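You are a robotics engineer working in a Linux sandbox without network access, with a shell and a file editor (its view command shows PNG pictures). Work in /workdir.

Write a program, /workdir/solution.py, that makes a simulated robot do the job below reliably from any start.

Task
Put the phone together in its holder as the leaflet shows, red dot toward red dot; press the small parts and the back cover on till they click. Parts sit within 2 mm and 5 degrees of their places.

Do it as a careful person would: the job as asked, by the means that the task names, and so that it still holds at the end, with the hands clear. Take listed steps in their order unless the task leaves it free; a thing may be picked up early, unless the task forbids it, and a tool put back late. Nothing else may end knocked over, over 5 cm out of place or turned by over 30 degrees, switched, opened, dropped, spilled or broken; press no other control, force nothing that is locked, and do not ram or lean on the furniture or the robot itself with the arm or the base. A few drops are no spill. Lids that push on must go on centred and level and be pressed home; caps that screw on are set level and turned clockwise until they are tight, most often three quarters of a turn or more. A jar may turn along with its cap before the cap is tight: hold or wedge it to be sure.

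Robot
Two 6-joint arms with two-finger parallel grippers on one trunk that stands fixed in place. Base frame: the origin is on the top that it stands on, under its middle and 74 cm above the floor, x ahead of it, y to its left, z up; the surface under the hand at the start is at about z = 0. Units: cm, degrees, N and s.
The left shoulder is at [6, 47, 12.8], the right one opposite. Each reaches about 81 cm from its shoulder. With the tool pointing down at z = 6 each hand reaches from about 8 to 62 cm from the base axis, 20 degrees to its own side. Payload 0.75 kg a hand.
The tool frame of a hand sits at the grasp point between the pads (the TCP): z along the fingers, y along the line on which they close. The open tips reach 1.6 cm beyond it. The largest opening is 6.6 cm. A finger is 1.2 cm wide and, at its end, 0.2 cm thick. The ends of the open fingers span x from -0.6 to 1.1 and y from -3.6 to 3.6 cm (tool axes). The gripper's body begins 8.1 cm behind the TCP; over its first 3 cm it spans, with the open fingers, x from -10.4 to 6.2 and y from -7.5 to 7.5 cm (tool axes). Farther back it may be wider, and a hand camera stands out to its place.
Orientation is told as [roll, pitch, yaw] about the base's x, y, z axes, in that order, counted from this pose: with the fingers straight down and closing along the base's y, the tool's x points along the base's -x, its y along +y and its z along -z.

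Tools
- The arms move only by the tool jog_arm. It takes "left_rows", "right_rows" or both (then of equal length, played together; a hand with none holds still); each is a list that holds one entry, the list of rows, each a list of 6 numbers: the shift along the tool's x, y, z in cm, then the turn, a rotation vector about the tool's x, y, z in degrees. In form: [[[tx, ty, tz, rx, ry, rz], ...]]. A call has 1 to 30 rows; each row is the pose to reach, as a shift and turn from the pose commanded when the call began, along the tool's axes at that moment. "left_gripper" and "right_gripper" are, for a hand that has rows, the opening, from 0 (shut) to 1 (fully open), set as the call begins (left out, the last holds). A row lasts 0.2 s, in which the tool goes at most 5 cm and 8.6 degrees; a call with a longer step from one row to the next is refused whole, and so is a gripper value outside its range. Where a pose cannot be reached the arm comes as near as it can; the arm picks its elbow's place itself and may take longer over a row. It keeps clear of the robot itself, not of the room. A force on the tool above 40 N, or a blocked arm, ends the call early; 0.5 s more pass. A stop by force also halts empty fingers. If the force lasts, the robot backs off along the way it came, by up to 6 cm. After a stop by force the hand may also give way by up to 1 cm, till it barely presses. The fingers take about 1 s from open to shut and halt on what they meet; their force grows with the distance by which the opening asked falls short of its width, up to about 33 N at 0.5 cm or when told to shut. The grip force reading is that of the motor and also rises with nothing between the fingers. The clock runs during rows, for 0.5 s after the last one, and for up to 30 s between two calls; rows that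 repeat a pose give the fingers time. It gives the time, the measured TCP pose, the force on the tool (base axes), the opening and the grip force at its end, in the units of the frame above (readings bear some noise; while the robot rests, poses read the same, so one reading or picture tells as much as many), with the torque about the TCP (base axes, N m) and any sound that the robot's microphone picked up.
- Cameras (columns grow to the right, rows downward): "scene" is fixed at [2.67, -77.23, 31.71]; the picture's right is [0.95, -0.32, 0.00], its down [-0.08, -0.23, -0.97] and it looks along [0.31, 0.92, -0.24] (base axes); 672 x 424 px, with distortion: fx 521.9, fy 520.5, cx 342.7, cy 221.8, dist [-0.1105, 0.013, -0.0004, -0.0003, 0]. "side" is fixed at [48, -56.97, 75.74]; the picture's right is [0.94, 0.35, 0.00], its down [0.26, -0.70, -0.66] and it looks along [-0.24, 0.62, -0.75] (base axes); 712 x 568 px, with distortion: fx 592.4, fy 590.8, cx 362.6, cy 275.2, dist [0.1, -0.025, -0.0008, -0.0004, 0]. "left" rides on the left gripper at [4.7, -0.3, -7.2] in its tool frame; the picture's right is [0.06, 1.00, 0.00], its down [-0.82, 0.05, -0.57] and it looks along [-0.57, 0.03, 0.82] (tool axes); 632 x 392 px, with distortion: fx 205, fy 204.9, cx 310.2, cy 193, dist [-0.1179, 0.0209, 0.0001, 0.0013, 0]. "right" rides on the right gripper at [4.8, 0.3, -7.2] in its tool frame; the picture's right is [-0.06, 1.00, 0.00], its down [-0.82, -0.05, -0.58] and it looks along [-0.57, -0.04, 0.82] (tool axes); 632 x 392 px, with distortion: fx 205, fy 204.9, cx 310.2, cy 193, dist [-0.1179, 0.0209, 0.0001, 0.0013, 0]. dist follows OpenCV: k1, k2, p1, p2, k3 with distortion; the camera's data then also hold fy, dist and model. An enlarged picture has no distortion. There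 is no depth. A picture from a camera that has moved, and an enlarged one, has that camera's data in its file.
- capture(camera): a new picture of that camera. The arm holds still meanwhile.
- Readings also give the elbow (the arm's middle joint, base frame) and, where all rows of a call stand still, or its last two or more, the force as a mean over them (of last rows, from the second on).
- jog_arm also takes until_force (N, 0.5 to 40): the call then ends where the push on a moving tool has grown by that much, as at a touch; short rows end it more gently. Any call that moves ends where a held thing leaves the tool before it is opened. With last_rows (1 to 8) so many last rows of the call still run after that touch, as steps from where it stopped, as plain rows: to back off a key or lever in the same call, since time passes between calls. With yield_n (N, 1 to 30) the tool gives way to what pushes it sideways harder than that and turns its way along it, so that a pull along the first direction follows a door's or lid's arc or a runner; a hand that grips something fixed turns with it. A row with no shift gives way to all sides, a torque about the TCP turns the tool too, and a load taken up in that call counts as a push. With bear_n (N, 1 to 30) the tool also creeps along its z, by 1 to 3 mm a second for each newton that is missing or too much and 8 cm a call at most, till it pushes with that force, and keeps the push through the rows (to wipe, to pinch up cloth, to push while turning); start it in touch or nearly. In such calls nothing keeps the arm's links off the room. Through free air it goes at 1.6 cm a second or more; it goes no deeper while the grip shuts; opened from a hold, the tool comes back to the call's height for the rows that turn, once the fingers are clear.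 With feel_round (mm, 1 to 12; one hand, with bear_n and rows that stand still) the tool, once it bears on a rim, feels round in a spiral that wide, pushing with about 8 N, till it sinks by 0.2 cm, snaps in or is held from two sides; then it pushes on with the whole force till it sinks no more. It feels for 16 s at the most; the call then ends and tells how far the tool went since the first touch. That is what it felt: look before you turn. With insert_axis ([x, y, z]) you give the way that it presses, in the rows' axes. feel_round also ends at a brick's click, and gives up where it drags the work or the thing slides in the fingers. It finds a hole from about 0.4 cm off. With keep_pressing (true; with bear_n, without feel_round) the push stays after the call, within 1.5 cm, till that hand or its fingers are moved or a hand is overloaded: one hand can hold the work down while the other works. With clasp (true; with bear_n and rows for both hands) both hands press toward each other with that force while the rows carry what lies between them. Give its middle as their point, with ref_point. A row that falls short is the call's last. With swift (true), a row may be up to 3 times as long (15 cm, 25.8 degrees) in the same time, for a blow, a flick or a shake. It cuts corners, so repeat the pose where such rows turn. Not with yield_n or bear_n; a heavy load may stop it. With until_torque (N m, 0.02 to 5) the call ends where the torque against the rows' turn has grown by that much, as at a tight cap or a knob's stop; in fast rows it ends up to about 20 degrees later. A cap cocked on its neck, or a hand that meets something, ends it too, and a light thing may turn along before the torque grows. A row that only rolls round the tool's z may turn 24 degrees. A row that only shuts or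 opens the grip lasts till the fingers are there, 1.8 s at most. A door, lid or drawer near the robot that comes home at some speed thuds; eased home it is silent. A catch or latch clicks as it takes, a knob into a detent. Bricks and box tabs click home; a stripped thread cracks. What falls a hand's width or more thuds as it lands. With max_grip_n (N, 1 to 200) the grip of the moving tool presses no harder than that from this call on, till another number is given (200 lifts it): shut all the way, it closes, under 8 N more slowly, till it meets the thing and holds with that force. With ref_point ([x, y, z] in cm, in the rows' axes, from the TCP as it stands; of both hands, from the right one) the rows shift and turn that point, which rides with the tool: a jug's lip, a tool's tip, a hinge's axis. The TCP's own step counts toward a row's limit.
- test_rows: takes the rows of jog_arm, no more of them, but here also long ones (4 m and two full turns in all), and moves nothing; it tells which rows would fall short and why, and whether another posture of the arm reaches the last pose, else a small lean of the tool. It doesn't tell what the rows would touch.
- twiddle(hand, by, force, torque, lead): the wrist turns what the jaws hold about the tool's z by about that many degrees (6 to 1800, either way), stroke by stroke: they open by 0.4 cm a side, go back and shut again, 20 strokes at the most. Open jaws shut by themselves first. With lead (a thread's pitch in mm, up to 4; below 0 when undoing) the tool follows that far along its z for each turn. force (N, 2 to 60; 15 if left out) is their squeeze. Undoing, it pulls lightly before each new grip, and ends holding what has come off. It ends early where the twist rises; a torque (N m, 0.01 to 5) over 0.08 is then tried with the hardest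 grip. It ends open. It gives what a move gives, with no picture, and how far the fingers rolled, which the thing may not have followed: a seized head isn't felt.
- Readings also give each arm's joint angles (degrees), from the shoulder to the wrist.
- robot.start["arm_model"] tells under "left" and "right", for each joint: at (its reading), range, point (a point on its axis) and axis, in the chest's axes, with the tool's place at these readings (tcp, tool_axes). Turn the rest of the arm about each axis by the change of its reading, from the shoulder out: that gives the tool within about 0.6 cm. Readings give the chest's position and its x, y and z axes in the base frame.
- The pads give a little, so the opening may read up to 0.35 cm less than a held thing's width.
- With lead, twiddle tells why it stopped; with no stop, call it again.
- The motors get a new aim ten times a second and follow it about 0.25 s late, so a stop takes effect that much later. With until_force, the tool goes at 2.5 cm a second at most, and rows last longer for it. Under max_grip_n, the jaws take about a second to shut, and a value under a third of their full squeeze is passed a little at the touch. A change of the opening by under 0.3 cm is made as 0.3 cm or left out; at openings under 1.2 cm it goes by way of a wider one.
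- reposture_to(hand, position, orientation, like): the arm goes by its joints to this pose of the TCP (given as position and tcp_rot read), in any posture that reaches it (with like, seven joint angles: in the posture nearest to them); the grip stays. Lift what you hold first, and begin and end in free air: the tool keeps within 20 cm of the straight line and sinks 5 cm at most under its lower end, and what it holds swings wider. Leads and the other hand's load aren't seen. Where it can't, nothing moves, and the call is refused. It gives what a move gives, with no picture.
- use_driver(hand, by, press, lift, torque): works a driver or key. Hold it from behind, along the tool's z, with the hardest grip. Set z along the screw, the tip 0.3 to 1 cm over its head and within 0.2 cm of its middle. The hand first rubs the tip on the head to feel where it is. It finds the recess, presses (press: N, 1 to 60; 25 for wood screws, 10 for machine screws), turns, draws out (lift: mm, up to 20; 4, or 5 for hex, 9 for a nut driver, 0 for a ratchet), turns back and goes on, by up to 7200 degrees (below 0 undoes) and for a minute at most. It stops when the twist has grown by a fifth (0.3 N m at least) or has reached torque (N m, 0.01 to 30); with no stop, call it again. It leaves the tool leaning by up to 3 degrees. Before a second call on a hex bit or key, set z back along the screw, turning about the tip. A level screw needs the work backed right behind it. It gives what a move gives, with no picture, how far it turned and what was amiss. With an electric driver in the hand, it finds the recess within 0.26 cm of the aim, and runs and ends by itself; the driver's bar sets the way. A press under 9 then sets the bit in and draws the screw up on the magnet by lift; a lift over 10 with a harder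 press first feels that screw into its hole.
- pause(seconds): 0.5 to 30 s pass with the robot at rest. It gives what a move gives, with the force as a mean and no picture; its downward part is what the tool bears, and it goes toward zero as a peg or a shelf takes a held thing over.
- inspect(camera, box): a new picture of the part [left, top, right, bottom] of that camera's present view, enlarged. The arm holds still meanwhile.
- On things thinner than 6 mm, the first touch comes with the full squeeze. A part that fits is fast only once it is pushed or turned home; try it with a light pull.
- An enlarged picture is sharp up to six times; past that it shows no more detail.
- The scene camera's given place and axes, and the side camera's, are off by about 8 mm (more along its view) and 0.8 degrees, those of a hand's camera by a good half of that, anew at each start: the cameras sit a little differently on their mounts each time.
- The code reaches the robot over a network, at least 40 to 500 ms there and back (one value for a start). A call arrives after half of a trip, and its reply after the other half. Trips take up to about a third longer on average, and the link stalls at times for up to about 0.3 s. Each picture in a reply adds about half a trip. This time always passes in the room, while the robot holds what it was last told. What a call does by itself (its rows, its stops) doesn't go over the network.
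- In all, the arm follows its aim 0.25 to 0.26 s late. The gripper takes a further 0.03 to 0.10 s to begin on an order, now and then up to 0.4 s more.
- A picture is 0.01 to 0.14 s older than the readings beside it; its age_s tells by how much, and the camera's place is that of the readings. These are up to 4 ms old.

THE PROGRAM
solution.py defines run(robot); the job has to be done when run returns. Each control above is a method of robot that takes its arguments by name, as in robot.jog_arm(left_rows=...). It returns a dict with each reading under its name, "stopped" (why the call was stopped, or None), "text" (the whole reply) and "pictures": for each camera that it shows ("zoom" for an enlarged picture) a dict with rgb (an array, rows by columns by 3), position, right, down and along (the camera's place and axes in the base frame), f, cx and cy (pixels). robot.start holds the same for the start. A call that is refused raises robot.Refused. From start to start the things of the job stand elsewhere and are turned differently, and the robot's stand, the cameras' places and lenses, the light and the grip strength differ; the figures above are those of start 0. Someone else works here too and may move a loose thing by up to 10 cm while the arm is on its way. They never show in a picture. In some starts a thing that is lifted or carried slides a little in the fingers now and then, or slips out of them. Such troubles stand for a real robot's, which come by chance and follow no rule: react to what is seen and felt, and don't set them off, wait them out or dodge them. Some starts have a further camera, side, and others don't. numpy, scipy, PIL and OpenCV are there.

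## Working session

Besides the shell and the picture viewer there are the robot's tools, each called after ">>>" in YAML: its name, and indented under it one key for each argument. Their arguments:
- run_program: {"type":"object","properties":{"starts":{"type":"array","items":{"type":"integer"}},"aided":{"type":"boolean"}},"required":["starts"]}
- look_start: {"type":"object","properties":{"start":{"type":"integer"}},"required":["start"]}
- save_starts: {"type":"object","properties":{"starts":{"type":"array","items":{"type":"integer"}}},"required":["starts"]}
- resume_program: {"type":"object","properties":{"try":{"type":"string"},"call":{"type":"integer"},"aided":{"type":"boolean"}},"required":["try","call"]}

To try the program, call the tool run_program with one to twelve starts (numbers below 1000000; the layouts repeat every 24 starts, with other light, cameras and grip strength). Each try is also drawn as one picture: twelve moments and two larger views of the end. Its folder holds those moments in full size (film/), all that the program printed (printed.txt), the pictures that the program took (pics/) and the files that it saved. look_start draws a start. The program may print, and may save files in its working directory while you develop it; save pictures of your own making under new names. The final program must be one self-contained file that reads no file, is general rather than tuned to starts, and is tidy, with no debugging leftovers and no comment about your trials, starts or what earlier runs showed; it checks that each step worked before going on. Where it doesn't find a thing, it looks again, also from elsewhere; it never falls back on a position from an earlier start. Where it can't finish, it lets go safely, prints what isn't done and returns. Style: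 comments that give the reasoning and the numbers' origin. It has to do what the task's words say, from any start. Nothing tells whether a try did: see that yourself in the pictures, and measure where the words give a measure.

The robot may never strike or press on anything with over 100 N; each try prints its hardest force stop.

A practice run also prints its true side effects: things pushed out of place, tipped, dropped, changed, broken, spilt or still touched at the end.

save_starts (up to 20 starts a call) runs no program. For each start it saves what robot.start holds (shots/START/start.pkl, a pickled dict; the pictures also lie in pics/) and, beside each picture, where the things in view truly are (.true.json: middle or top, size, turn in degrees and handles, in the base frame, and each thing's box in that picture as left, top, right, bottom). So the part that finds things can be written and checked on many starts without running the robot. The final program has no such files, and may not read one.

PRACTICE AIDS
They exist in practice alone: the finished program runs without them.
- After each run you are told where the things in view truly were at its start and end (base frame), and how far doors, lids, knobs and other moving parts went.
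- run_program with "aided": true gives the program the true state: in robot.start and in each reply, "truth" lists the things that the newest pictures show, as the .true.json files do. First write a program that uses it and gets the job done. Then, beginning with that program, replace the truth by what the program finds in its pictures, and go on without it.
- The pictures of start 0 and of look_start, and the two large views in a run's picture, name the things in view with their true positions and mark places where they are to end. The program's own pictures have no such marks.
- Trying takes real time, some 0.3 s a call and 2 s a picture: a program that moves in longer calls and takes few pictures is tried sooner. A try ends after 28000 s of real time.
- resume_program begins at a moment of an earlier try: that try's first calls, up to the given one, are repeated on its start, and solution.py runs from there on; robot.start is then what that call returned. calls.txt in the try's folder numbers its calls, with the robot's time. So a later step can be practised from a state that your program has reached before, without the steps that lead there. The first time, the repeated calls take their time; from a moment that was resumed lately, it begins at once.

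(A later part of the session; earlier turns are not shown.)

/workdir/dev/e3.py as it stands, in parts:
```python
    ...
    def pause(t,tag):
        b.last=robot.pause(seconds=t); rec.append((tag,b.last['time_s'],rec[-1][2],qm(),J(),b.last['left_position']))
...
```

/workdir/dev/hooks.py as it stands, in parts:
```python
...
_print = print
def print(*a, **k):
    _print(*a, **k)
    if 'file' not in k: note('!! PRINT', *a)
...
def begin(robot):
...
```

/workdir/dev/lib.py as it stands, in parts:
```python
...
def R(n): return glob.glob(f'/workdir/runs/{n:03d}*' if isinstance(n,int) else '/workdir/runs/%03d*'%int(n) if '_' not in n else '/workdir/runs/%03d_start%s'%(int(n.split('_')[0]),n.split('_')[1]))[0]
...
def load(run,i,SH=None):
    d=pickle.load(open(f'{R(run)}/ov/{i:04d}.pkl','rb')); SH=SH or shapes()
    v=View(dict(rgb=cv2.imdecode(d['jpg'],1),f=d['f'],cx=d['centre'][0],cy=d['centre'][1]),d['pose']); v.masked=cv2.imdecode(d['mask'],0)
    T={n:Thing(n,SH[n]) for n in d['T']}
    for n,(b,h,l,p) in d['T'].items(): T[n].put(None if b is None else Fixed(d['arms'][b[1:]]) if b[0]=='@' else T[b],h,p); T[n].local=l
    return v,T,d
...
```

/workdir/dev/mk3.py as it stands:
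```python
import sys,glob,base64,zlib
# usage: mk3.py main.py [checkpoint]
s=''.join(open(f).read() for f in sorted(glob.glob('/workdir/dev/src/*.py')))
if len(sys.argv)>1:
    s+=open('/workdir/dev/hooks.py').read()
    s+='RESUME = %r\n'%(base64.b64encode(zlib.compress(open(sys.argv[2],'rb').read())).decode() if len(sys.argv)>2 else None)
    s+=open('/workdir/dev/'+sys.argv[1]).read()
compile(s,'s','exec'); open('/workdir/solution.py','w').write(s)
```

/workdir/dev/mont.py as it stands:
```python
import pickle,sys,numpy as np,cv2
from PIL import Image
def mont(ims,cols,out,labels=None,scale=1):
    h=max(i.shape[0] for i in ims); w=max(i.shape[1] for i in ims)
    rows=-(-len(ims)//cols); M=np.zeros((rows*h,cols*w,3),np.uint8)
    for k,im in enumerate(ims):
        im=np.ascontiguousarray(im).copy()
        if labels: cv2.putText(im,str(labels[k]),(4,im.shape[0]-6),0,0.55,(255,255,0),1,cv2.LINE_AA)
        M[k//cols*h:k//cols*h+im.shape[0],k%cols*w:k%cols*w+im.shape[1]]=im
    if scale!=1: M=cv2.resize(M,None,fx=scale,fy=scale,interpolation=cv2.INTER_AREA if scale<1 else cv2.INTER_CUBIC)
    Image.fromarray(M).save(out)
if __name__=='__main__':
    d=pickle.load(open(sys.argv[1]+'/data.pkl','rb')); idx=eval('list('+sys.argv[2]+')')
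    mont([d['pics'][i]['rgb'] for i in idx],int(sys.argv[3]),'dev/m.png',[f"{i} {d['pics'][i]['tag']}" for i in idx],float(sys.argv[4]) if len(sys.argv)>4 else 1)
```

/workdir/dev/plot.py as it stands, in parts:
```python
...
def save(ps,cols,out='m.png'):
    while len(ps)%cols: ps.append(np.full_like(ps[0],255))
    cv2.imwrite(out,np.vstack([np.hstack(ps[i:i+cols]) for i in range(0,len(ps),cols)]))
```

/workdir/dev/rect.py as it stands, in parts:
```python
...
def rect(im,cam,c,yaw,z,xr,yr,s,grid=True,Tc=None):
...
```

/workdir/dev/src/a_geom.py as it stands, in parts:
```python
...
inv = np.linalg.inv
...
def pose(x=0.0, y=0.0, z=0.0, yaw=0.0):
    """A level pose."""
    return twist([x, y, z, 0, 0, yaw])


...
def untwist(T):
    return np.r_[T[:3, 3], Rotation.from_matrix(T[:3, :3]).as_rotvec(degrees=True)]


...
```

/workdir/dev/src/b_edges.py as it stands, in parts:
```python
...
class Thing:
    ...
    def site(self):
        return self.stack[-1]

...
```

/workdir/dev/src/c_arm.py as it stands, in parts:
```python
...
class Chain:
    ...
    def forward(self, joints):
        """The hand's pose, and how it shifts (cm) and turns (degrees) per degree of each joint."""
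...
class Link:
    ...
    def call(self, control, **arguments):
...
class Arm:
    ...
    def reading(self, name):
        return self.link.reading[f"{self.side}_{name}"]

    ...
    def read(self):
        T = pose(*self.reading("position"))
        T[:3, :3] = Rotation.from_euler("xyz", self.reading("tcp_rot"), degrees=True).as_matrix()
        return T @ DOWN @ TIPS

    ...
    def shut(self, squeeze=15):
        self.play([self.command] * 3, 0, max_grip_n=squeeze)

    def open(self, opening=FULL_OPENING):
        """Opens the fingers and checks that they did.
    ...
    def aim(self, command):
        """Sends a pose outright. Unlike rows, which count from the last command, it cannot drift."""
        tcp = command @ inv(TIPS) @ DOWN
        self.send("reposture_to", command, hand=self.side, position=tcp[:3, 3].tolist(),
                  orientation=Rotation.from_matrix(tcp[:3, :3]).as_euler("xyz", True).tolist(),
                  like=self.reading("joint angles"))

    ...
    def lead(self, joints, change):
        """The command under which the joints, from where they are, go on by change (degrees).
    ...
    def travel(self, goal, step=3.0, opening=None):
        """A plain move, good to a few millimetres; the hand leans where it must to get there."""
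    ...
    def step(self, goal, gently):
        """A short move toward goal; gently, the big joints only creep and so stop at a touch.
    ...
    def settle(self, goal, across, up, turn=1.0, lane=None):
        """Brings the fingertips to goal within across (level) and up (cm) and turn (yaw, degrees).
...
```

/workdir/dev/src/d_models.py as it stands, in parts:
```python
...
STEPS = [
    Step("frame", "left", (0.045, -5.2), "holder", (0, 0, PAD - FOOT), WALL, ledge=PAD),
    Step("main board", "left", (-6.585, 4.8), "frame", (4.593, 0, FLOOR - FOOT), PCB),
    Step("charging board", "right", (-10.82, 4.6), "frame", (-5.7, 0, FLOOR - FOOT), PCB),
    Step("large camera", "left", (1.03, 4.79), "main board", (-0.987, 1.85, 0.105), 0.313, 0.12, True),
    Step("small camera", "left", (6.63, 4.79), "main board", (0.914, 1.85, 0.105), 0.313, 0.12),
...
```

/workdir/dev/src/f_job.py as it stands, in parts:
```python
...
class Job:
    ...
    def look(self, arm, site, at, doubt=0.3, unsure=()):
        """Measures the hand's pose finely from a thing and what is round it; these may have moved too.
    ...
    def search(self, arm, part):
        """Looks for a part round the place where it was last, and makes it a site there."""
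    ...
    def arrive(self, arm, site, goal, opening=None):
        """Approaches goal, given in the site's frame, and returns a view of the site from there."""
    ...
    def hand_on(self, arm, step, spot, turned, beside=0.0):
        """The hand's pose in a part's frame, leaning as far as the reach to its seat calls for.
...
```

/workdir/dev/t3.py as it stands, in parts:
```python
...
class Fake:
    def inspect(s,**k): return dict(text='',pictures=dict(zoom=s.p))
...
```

```bash
cd /workdir/dev; cat > ped.py <<'E'
from lib import *
from rect import rect
out=[]
for run,i in (('105_55',200),('105_56',None),):
    if i is None:
        t=open(R(run)+'/log.txt').read().split('pick back cover')[1]; i=int(re.search(r'locate right right True (\d+)',t)[1])
    v,T,d=load(run,i); B=T['right'].pose
    cam=dict(f=v.f,cx=v.centre[0],cy=v.centre[1]); Tc=inv(B)@v.pose; print(Tc[:3,3])
    out.append(rect(v.rgb.astype('u1'),cam,(0,0),0,1.345,(-13.5,13.5),(-2,10),42,True,Tc))
Image.fromarray(np.vstack(out)).save('m.png')
E
python3 ped.py
```

```text
[-0.822 -5.449 14.563]
[-0.606 -5.93  15.343]
```

View /workdir/dev/m.png

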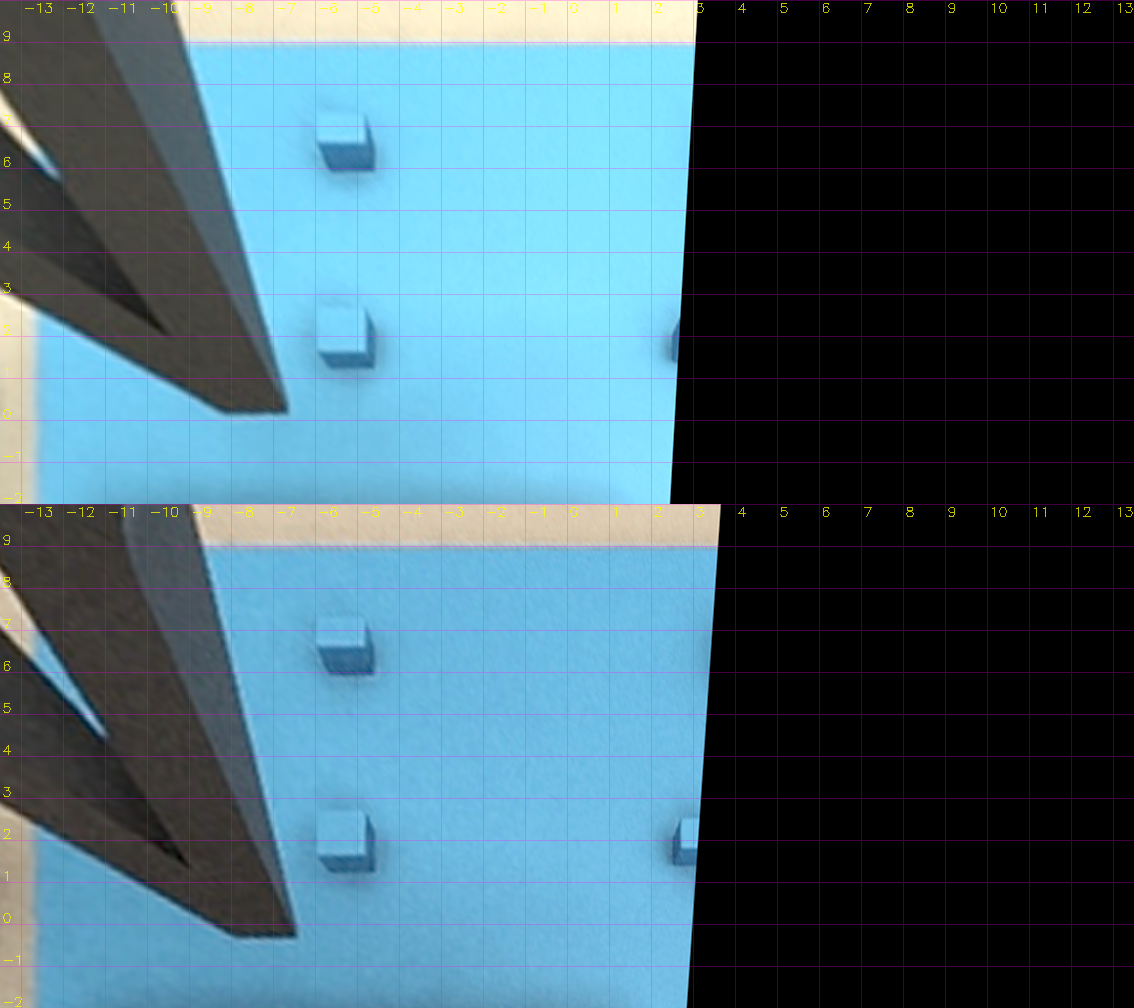

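```bash
cd /workdir; sed -n '750,758p' runs/105_start61/calls.txt; cat > solution.py <<'E'
import numpy as np
from PIL import Image
N=7
def run(robot):
    ims=[]
    def pic():
        r=robot.inspect(camera='right',box=[230,90,410,202]); ims.append(np.array(r['pictures']['zoom']['rgb'])[...,:3])
    pic()
    r=robot.jog_arm(right_rows=[[[0]*6]*3],right_gripper=0,max_grip_n=N); print(r['right_opening'],r['right_gripper_force'],r['right_position'],r['right_contact_force'],r['time_s'])
    pic()
    r=robot.pause(seconds=2); print(r['right_opening'],r['right_gripper_force'],r['right_position'],r['right_contact_force'])
    pic()
    Image.fromarray(np.hstack(ims).astype('u1')).save('seq.png')
E
```

```text
750 1092.2 s reposture_to
751 1093.3 s reposture_to
752 1094.3 s reposture_to
753 1095.3 s reposture_to
754 1096.3 s reposture_to
755 1098.5 s jog_arm
756 1099.7 s pause
757 1100.0 s inspect
758 1102.1 s jog_arm
```

>>> resume_program:
  try: "105_start61"
  call: 754

```text
start 61: the program ran to its end; ended at 1102 s after 5 calls; force stops 0; side effects: sp flex is still touched; picture: runs/106_start61/film.png
truly, at the start (base frame, cm): phone frame middle [17.3, 24.8, 1.8], turned -107.0 degrees; main board middle [28.8, 28.2, 1.5], turned -107.0 degrees; charging board middle [32.5, -17.7, 1.6], turned -85.0 degrees; phone battery middle [24.2, -38.0, 1.6], turned -85.0 degrees; large camera middle [26.6, 21.0, 1.6], turned -107.0 degrees; small camera middle [25.0, 15.6, 1.6], turned -107.0 degrees; loudspeaker middle [30.7, -23.3, 1.6], turned -85.0 degrees; vibration motor middle [35.4, -22.9, 1.6], turned -85.0 degrees; board shield middle [36.4, -33.4, 1.4], turned -85.0 degrees; connector strip middle [31.7, -33.9, 1.3], turned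 -85.0 degrees; back cover middle [22.9, -24.3, 1.5], turned -85.0 degrees; blue parts board middle [29.0, -28.9, 0.7], turned -85.0 degrees; leaflet middle [56.2, 9.7, 13.3], turned -90.0 degrees; blue parts board middle [22.3, 23.3, 0.7], turned -107.0 degrees
truly, at the end (base frame, cm): phone frame middle [23.9, -1.5, 2.4], turned -90.0 degrees; main board middle [23.9, -6.2, 2.4], turned -90.0 degrees; charging board middle [23.9, 4.1, 2.4], turned -90.0 degrees; phone battery middle [23.9, -0.4, 2.5], turned -90.0 degrees; large camera middle [25.7, -5.2, 2.6], turned -90.0 degrees; small camera middle [25.7, -7.1, 2.6], turned -89.0 degrees; loudspeaker middle [22.5, 4.1, 2.5], turned -90.0 degrees; vibration motor middle [25.5, 4.1, 2.5], turned -90.0 degrees; board shield middle [22.3, -5.8, 2.5], turned -91.0 degrees; connector strip middle [31.6, -33.8, 1.5], turned -85.0 degrees; back cover middle [22.8, -24.3, 1.5], turned -84.0 degrees; blue parts board middle [28.9, -28.9, 0.7], turned -84.0 degrees; blue parts board middle [22.1, 23.4, 0.7], turned -107.0 degrees; leaflet middle [56.2, 9.7, 13.3], turned -90.0 degrees
0.94 4.3 [31.59, -33.69, 2.41] [1.5, 1.1, 0.2] 1098.7
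0.94 4.5 [31.6, -33.69, 2.43] [2.6, 1.4, 0.5]
```

```bash
cd /workdir/runs; for d in 10[345]_start*; do awk -v d=$d '/checkpoint.*pick connector/{f=1} /checkpoint.*place conn/{f=0} f&&/settle/{s=$0} f&&/trace/{t=$0} f&&/grip \(7/&&!g{g=$0; s1=s; t1=t} f&&g&&/look/&&!l{l=$0} END{sub(/.*\{\}/,"",g); sub(/.*miss/,"",s1); sub(/\].*F/,"] F",s1); sub(/.*trace/,"",t1); sub(/.*\] z/,"z",l); print substr(d,1,3) substr(d,10),g,l,"|",t1}' $d/log.txt; done | cut -c1-190
```

```text
1030  0.91 19.2 z 0.70 | conn 1.00 [-3  3  4] |  r(8 1 74) r(13 -2 3) r(2 -2 0)
10310  0.94 14.8 z 0.49 | conn 1.00 [3 0 3] |  r(-1 1 56) r(6 17 16) r(0 8 -1)
10314  0.8 17.7 z 0.55 | conn 0.90 [0 9 3] |  r(8 0 57) r(17 8 21) r(2 5 -7) r(-9 -5 -4) r(6 5 -5)
10316  0.91 16.1 z 0.55 | conn 1.00 [-1 -1  2] |  r(10 2 76) r(13 8 3) r(14 11 14) r(11 10 3) r(7 4 8) r(5 1 -5)
10317  0.86 6.0 z 0.52 | conn 0.89 [-2  4  2] |  r(5 6 59) r(21 17 27) r(14 8 3) r(8 5 7) r(2 1 -4)
10318  0.93 8.5 z 0.71 | conn 1.00 [ 3 -1  0] |  r(8 2 65) r(7 15 5) r(10 10 8) r(8 12 9) r(6 8 9) r(3 12 4) r(2 0 3)
10319  0.9 16.1 z 0.66 | conn 1.00 [-2  8  3] |  r(9 3 64) r(15 11 26) r(10 7 -3) r(3 4 3)
10320  0.94 7.5 z 0.74 | conn 1.00 [ 3 10 -1] |  r(0 0 63) r(14 13 5) r(6 5 0)
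10321  0.83 12.6 z 0.48 | conn 0.93 [-2  9  2] |  r(10 2 69) r(14 3 1) r(17 8 21) r(7 5 2)
10322  0.91 16.9 z 0.81 | conn 1.00 [ 0  8 -3] |  r(8 0 62) r(5 1 7) r(4 1 -6) r(-2 -5 -8) r(-4 -2 -1)
10323  0.91 16.1 z 0.59 | conn 1.00 [ 2  3 -4] |  r(11 1 61) r(3 9 5) r(5 3 2)
1033  0.95 5.7 z 0.60 | conn 1.00 [ 3 -1 -1] |  r(8 0 62) r(18 4 21) r(13 3 5) r(2 -1 0)
10425  0.92 15.7 z 0.79 | conn 1.00 [-1  8  2] |  r(-1 0 53) r(15 11 0) r(1 4 3)
10426  0.94 12.4 z 0.57 | conn 1.00 [ 4  4 -1] |  r(10 6 53) r(17 14 20) r(9 8 -1) r(13 10 11) r(5 3 2)
10428  0.94 14.7 z 0.76 | conn 1.00 [2 0 2] |  r(0 0 52) r(9 6 0) r(4 5 4)
10429  0.89 16.9 z 0.59 | conn 0.97 [ 1 -6 -4] |  r(7 7 54) r(12 15 15) r(-1 8 -3)
10430  0.96 5.8 z 0.63 | conn 1.00 [ 5 -2  2] |  r(-3 3 58) r(14 13 6) r(14 4 7) r(15 3 8) r(10 0 7) r(16 4 4) r(-4 3 -4)
10431  0.92 13.5 z 0.64 | conn 1.00 [ 1 -5 -1] |  r(7 7 60) r(19 11 27) r(12 9 1) r(10 11 10) r(-3 0 -2)
10432  0.9 13.3 z 0.74 | conn 1.00 [-2  6 -4] |  r(10 -1 53) r(13 4 -3) r(5 1 3)
10433  0.9 12.7 z 0.67 | conn 0.96 [ 2 -4  6] |  r(-5 0 51) r(1 7 -7) r(10 3 7) r(9 4 8) r(8 4 7) r(13 8 6) r(1 -1 0)
10435  0.9 19.7 z 0.69 | conn 1.00 [3 5 0] |  r(9 5 56) r(12 7 2) r(7 4 0)
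10436  0.92 15.8 z 0.78 | conn 1.00 [0 0 0] |  r(5 5 60) r(11 6 25) r(13 6 9) r(2 -1 0)
10437  0.9 11.3 z 0.62 | conn 0.97 [-1  3  1] |  r(6 5 55) r(5 2 15) r(7 6 0)
10439  0.88 17.8 z 0.76 | conn 0.92 [-3  8  0] |  r(10 -1 53) r(8 12 3) r(16 5 13) r(10 2 -2) r(0 7 4)
10548  0.92 15.8 z 1.00 | conn 1.00 [0 6 0] |  r(-1 0 56) r(12 3 6) r(3 4 4)
10549  0.94 4.4 z 0.58 | conn 1.00 [1 4 4] |  r(1 0 55) r(11 3 8) r(12 6 14) r(0 0 -4)
10551  0.91 18.9 z 0.50 | conn 1.00 [ 4 -2  1] |  r(0 -4 55) r(2 -1 0)
10555  0.87 18.2 z 0.57 | conn 0.96 [ 0  9 -2] |  r(-2 -4 55) r(6 1 -1)
10556  0.94 11.1 z 0.81 | conn 1.00 [1 6 2] |  r(6 -2 48) r(13 12 6) r(8 3 2)
10558  0.8 21.5 z 0.54 | conn 0.89 [-4  3  2] |  r(6 4 49) r(9 13 20) r(1 3 -1)
10559  0.82 16.8 z 0.52 | conn 0.91 [-1 -4 -3] |  r(10 0 57) r(18 4 19) r(6 0 0)
10561  0.73 18.6 z 0.87 | conn 0.35 [ 0  1 -1] |  r(8 -2 48) r(16 1 24) r(9 -3 -3) r(-1 0 -4)
10562  0.92 15.2 z 0.68 | conn 1.00 [-1  4 -1] |  r(9 0 56) r(11 0 4) r(3 10 1) r(4 7 1)
10564  0.91 16.8 z 0.68 | conn 1.00 [2 9 1] |  r(8 5 48) r(13 13 26) r(8 8 -5) r(5 12 12) r(4 3 -4)
10565  0.9 16.3 z 0.77 | conn 1.00 [-4 13 -2] |  r(0 2 53) r(10 7 -1) r(7 0 4)
10566  0.9 11.7 z 0.78 | conn 0.95 [ 0  6 -2] |  r(9 5 58) r(15 15 29) r(6 8 3) r(4 8 1) r(0 -9 -3)
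```

```bash
cd /workdir; cat > solution.py <<'E'
def run(robot):
    def show(t,r): print(t,r['time_s'],r['right_opening'],r['right_position'],r['right_contact_force'],r['right_joint angles'])
    show('start',robot.start)
    for i in range(3): show('pause',robot.pause(seconds=0.5))
    show('pause',robot.pause(seconds=2))
    show('jog',robot.jog_arm(right_rows=[[[0]*6]*3]))
    show('pause',robot.pause(seconds=1))
    show('shut',robot.jog_arm(right_rows=[[[0]*6]*3],right_gripper=0,max_grip_n=7))
    show('pause',robot.pause(seconds=1))
E
```

```text
(no output)
```

>>> resume_program:
  try: "105_start61"
  call: 754

```text
start 61: the program ran to its end; ended at 1110 s after 8 calls; force stops 0; side effects: sp flex is still touched; picture: runs/107_start61/film.png
truly, at the start (base frame, cm): phone frame middle [17.3, 24.8, 1.8], turned -107.0 degrees; main board middle [28.8, 28.2, 1.5], turned -107.0 degrees; charging board middle [32.5, -17.7, 1.6], turned -85.0 degrees; phone battery middle [24.2, -38.0, 1.6], turned -85.0 degrees; large camera middle [26.6, 21.0, 1.6], turned -107.0 degrees; small camera middle [25.0, 15.6, 1.6], turned -107.0 degrees; loudspeaker middle [30.7, -23.3, 1.6], turned -85.0 degrees; vibration motor middle [35.4, -22.9, 1.6], turned -85.0 degrees; board shield middle [36.4, -33.4, 1.4], turned -85.0 degrees; connector strip middle [31.7, -33.9, 1.3], turned -85.0 degrees; back cover middle [22.9, -24.3, 1.5], turned -85.0 degrees; blue parts board middle [29.0, -28.9, 0.7], turned -85.0 degrees; leaflet middle [56.2, 9.7, 13.3], turned -90.0 degrees; blue parts board middle [22.3, 23.3, 0.7], turned -107.0 degrees
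truly, at the end (base frame, cm): phone frame middle [23.9, -1.5, 2.4], turned -90.0 degrees; main board middle [23.9, -6.2, 2.4], turned -90.0 degrees; charging board middle [23.9, 4.1, 2.4], turned -90.0 degrees; phone battery middle [23.9, -0.4, 2.5], turned -90.0 degrees; large camera middle [25.7, -5.2, 2.6], turned -90.0 degrees; small camera middle [25.7, -7.1, 2.6], turned -89.0 degrees; loudspeaker middle [22.5, 4.1, 2.5], turned -90.0 degrees; vibration motor middle [25.5, 4.1, 2.5], turned -90.0 degrees; board shield middle [22.3, -5.8, 2.5], turned -91.0 degrees; connector strip middle [31.6, -33.9, 1.4], turned -85.0 degrees; back cover middle [22.8, -24.3, 1.5], turned -84.0 degrees; blue parts board middle [28.9, -28.9, 0.7], turned -84.0 degrees; blue parts board middle [22.1, 23.4, 0.7], turned -107.0 degrees; leaflet middle [56.2, 9.7, 13.3], turned -90.0 degrees
start 1096.3 1.9 [31.48, -33.74, 2.24] [0.7, 0.8, -1.4] [27.8, 1.6, 0.0, 131.2, -0.6, 47.4, -66.3]
pause 1097.6 1.9 [31.49, -33.73, 2.25] [1.1, 0.6, -2.1] [27.8, 1.6, 0.0, 131.2, -0.6, 47.4, -66.3]
pause 1098.8 1.9 [31.5, -33.72, 2.27] [1.0, -0.2, -2.8] [27.8, 1.6, 0.0, 131.2, -0.6, 47.4, -66.3]
pause 1100.1 1.9 [31.52, -33.71, 2.29] [1.8, 1.3, -1.3] [27.8, 1.6, 0.0, 131.2, -0.6, 47.4, -66.3]
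pause 1102.9 1.9 [31.54, -33.71, 2.34] [1.0, 1.4, -2.0] [27.8, 1.5, 0.0, 131.1, -0.6, 47.4, -66.3]
jog 1104.3 1.9 [31.55, -33.7, 2.35] [0.6, 0.6, -2.3] [27.8, 1.5, 0.0, 131.1, -0.6, 47.4, -66.3]
pause 1106.0 1.9 [31.56, -33.7, 2.37] [0.2, 0.7, -1.0] [27.8, 1.5, 0.0, 131.1, -0.6, 47.4, -66.3]
shut 1108.0 0.96 [31.61, -33.73, 2.46] [1.5, 0.8, -0.2] [27.8, 1.3, 0.0, 131.1, -0.8, 47.5, -66.3]
pause 1109.8 0.96 [31.61, -33.73, 2.47] [1.5, 0.8, 0.1] [27.8, 1.3, 0.0, 131.1, -0.8, 47.5, -66.3]
```

```bash
cd /workdir/dev; cat > gp.py <<'E'
from lib import *
from mont import mont
import sys
ims=[]
for run in sys.argv[1].split(','):
    t=open(R(run)+'/log.txt').read().split('pick connector')[1]; i=int(re.search(r'connector strip in hand (\d+)',t)[1]); o=re.search(r'grip \(7,\) \{\} (\S+)',t)[1]
    v,T,d=load(run,i); im=v.rgb.astype('u1'); h,w=im.shape[:2]; im=cv2.resize(im[:,w//2-110:w//2+110],None,fx=1.3,fy=1.3).copy()
    cv2.putText(im,run+' '+o,(4,16),0,.55,(255,255,0),1,cv2.LINE_AA); ims.append(im)
mont(ims,4,'m.png',None,1)
E
python3 gp.py 105_58,105_59,103_14,103_21,105_55,105_49,105_56,104_30
```

```text
(no output)
```

View /workdir/dev/m.png

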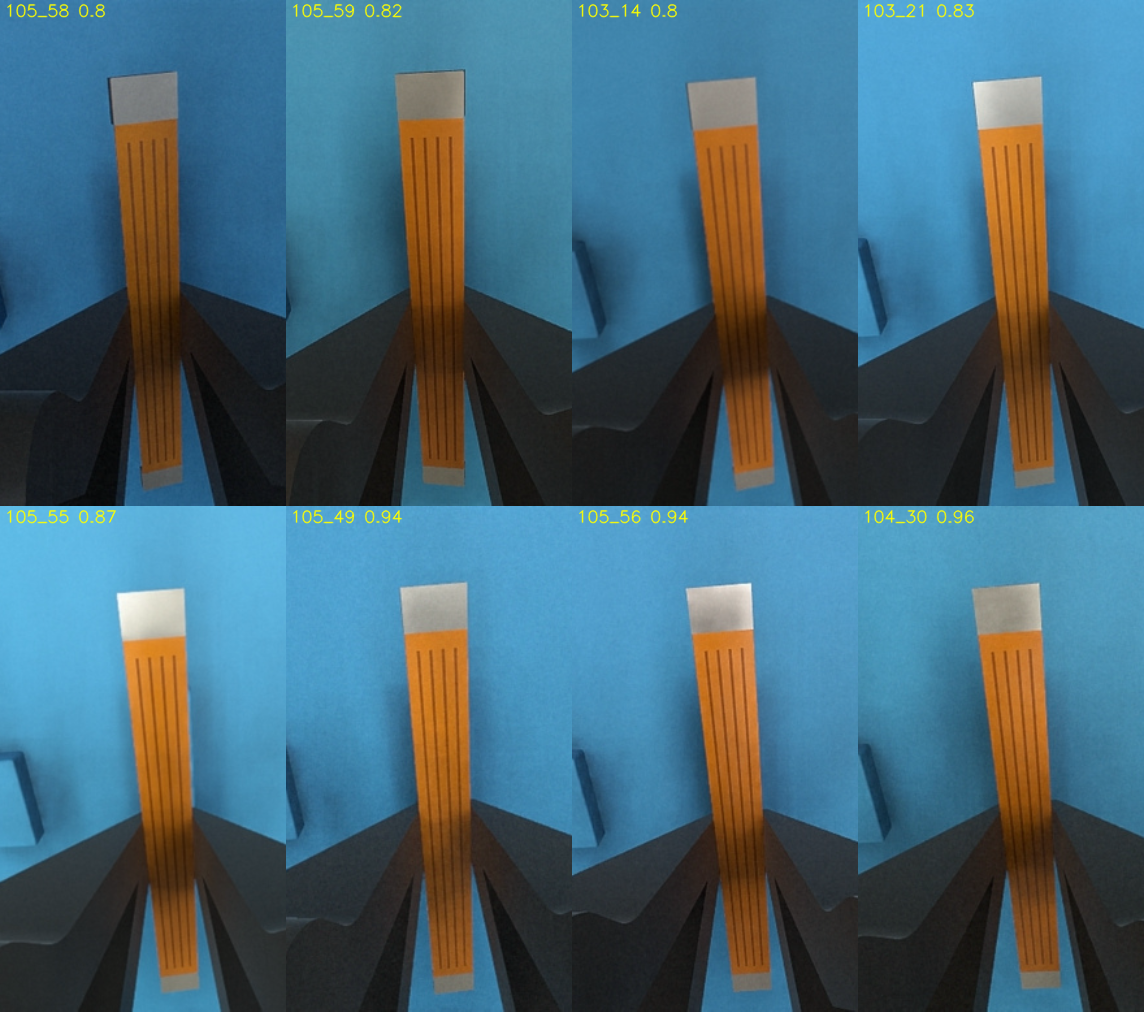

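```bash
cd /workdir/dev; cat > r2.py <<'E'
def run(robot):
    job=begin(robot); step=STEPS[9]; arm=job.arms['right']; part=job.things[step.name]; site=part.site
    rng=np.random.default_rng(1)
    grip=job.hand_on(arm,step,(0,0,0),False,0.15)
    at=lambda z,y=0: part.pose@pose(0,y,z)@grip
    job.arrive(arm,site,inv(site.pose)@at(0),2.0); arm.travel(at(1.3),1.5); job.look(arm,site,part)
    for i in range(70):
        z,N,neutral=rng.choice([-.9,-.75,-.6,-.45]),rng.choice([3,7]),rng.integers(2)
        arm.settle(at(.5),.1,.15); part.play=[.15,.15,.01,.5,.5,2]; job.look(arm,site,part,.12)
        if part.share<.6: _print('lost'); break
        o=untwist(inv(pose(5.2,2.2,1.4))@part.local); part.home=part.local
        y=-.5*o[1]
        arm.settle(at(-.2),.12,.15); arm.settle(at(z,y),.1,.06)
        if neutral: arm.aim(arm.chain.forward(arm.lead(arm.joints,np.zeros(6)))[0])
        a=(inv(part.pose)@arm.pose)[:3,3]; arm.shut(N); b=(inv(part.pose)@arm.pose)[:3,3]; op=arm.reading('opening'); job.link.call('pause',seconds=1.5); c=(inv(part.pose)@arm.pose)[:3,3]
        _print('%2d N%d n%d z %.2f %.2f %.2f y %5.2f %5.2f  strip y %5.2f  op %.2f %.2f'%(i,N,neutral,a[2],b[2],c[2],a[1],b[1],o[1],op,arm.reading('opening')),'<<<'*(op<.875))
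        if op<.76: break
        arm.open(2.0)
E
python3 mk3.py r2.py ../runs/105_start61/cp_737.pkl
```

```text
(no output)
```

>>> resume_program:
  try: "105_start61"
  call: 737

```text
start 61: the program ran to its end; ended at 1161 s after 67 calls; force stops 0; side effects: sp rest right is still touched; sp flex is still touched; picture: runs/108_start61/film.png
truly, at the start (base frame, cm): phone frame middle [17.3, 24.8, 1.8], turned -107.0 degrees; main board middle [28.8, 28.2, 1.5], turned -107.0 degrees; charging board middle [32.5, -17.7, 1.6], turned -85.0 degrees; phone battery middle [24.2, -38.0, 1.6], turned -85.0 degrees; large camera middle [26.6, 21.0, 1.6], turned -107.0 degrees; small camera middle [25.0, 15.6, 1.6], turned -107.0 degrees; loudspeaker middle [30.7, -23.3, 1.6], turned -85.0 degrees; vibration motor middle [35.4, -22.9, 1.6], turned -85.0 degrees; board shield middle [36.4, -33.4, 1.4], turned -85.0 degrees; connector strip middle [31.7, -33.9, 1.3], turned -85.0 degrees; back cover middle [22.9, -24.3, 1.5], turned -85.0 degrees; blue parts board middle [29.0, -28.9, 0.7], turned -85.0 degrees; leaflet middle [56.2, 9.7, 13.3], turned -90.0 degrees; blue parts board middle [22.3, 23.3, 0.7], turned -107.0 degrees
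truly, at the end (base frame, cm): phone frame middle [23.9, -1.5, 2.4], turned -90.0 degrees; main board middle [23.9, -6.2, 2.4], turned -90.0 degrees; charging board middle [23.9, 4.1, 2.4], turned -90.0 degrees; phone battery middle [23.9, -0.4, 2.5], turned -90.0 degrees; large camera middle [25.7, -5.2, 2.6], turned -90.0 degrees; small camera middle [25.7, -7.1, 2.6], turned -89.0 degrees; loudspeaker middle [22.5, 4.1, 2.5], turned -90.0 degrees; vibration motor middle [25.5, 4.1, 2.5], turned -90.0 degrees; board shield middle [22.3, -5.8, 2.5], turned -91.0 degrees; connector strip middle [31.6, -33.9, 1.9], turned -85.0 degrees; back cover middle [22.8, -24.3, 1.5], turned -84.0 degrees; blue parts board middle [28.9, -28.9, 0.7], turned -84.0 degrees; blue parts board middle [22.1, 23.4, 0.7], turned -107.0 degrees; leaflet middle [56.2, 9.7, 13.3], turned -90.0 degrees
 0 N7 n1 z -0.77 -0.78 -0.77 y  0.02  0.08  strip y -0.00  op 0.94 0.94 
 1 N3 n0 z -0.49 -0.36 -0.33 y -0.08 -0.01  strip y  0.11  op 0.91 0.91 
 2 N7 n0 z -0.40 -0.28 -0.25 y -0.04 -0.01  strip y  0.09  op 0.96 0.96 
 3 N7 n0 z -0.77 -0.58 -0.57 y -0.04  0.04  strip y  0.08  op 0.91 0.91 
 4 N7 n0 z -0.75 -0.88 -0.88 y  0.03 -0.12  strip y  0.09  op 0.73 0.73 <<<
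```

```bash
cd /workdir/dev; ls; wc -l src/*.py; cat r2.py
```

```text
a10.py
a11.py
a12.py
a13.py
a14.py
a15.py
a16.py
a17.py
a18.py
a19.py
a2.py
a20.py
a3.py
a3b.py
a4.py
a5.py
a6.py
a7.py
a8.py
a9.py
an.py
an2.py
an3.py
an4.py
b1.py
b2.py
b3.py
ba.py
c1.py
c2.py
c3.py
c4.py
c5.py
cal_f.py
cal_m.py
cal_tab.py
chk.py
e1.py
e10.py
e11.py
e12.py
e13.py
e14.py
e15.py
e16.py
e17.py
e18.py
e19.py
e2.py
e20.py
e3.py
e4.py
e5.py
e6.py
e7.py
e8.py
e9.py
el.py
el2.py
gp.py
hooks.py
k.py
kin.py
layouts.pkl
leaf.png
lg.sh
lib.py
lib0.py
m.png
m0.py
m0.txt
m1.png
m1.py
mk.sh
mk2.sh
mk3.py
mont.py
mont_left0.png
mont_left1.png
mont_right0.png
mont_right1.png
mont_scene0.png
mont_scene1.png
mont_side0.png
mont_side1.png
mounts.pkl
ov.py
params.json
ped.py
plot.py
poses.pkl
r1.py
r2.py
r3.py
r4.py
r5.py
r6.py
r7.py
rect.py
src
src_v10
src_v11
src_v3
src_v5
src_v6
src_v7
src_v8
src_v9
sum.py
t1.py
t2.py
t3.py
t4.py
t5.py
t6.py
t7.py
t8.py
v1.py
v2.py
v3.py
z.py
z2.py
z3.py
z4.py
   67 src/a_geom.py
  246 src/b_edges.py
  395 src/c_arm.py
  115 src/d_models.py
   58 src/e_find.py
  511 src/f_job.py
 1392 total
def run(robot):
    job=begin(robot); step=STEPS[9]; arm=job.arms['right']; part=job.things[step.name]; site=part.site
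    rng=np.random.default_rng(1)
    grip=job.hand_on(arm,step,(0,0,0),False,0.15)
    at=lambda z,y=0: part.pose@pose(0,y,z)@grip
    job.arrive(arm,site,inv(site.pose)@at(0),2.0); arm.travel(at(1.3),1.5); job.look(arm,site,part)
    for i in range(70):
        z,N,neutral=rng.choice([-.9,-.75,-.6,-.45]),rng.choice([3,7]),rng.integers(2)
        arm.settle(at(.5),.1,.15); part.play=[.15,.15,.01,.5,.5,2]; job.look(arm,site,part,.12)
        if part.share<.6: _print('lost'); break
        o=untwist(inv(pose(5.2,2.2,1.4))@part.local); part.home=part.local
        y=-.5*o[1]
        arm.settle(at(-.2),.12,.15); arm.settle(at(z,y),.1,.06)
        if neutral: arm.aim(arm.chain.forward(arm.lead(arm.joints,np.zeros(6)))[0])
        a=(inv(part.pose)@arm.pose)[:3,3]; arm.shut(N); b=(inv(part.pose)@arm.pose)[:3,3]; op=arm.reading('opening'); job.link.call('pause',seconds=1.5); c=(inv(part.pose)@arm.pose)[:3,3]
        _print('%2d N%d n%d z %.2f %.2f %.2f y %5.2f %5.2f  strip y %5.2f  op %.2f %.2f'%(i,N,neutral,a[2],b[2],c[2],a[1],b[1],o[1],op,arm.reading('opening')),'<<<'*(op<.875))
        if op<.76: break
        arm.open(2.0)
```

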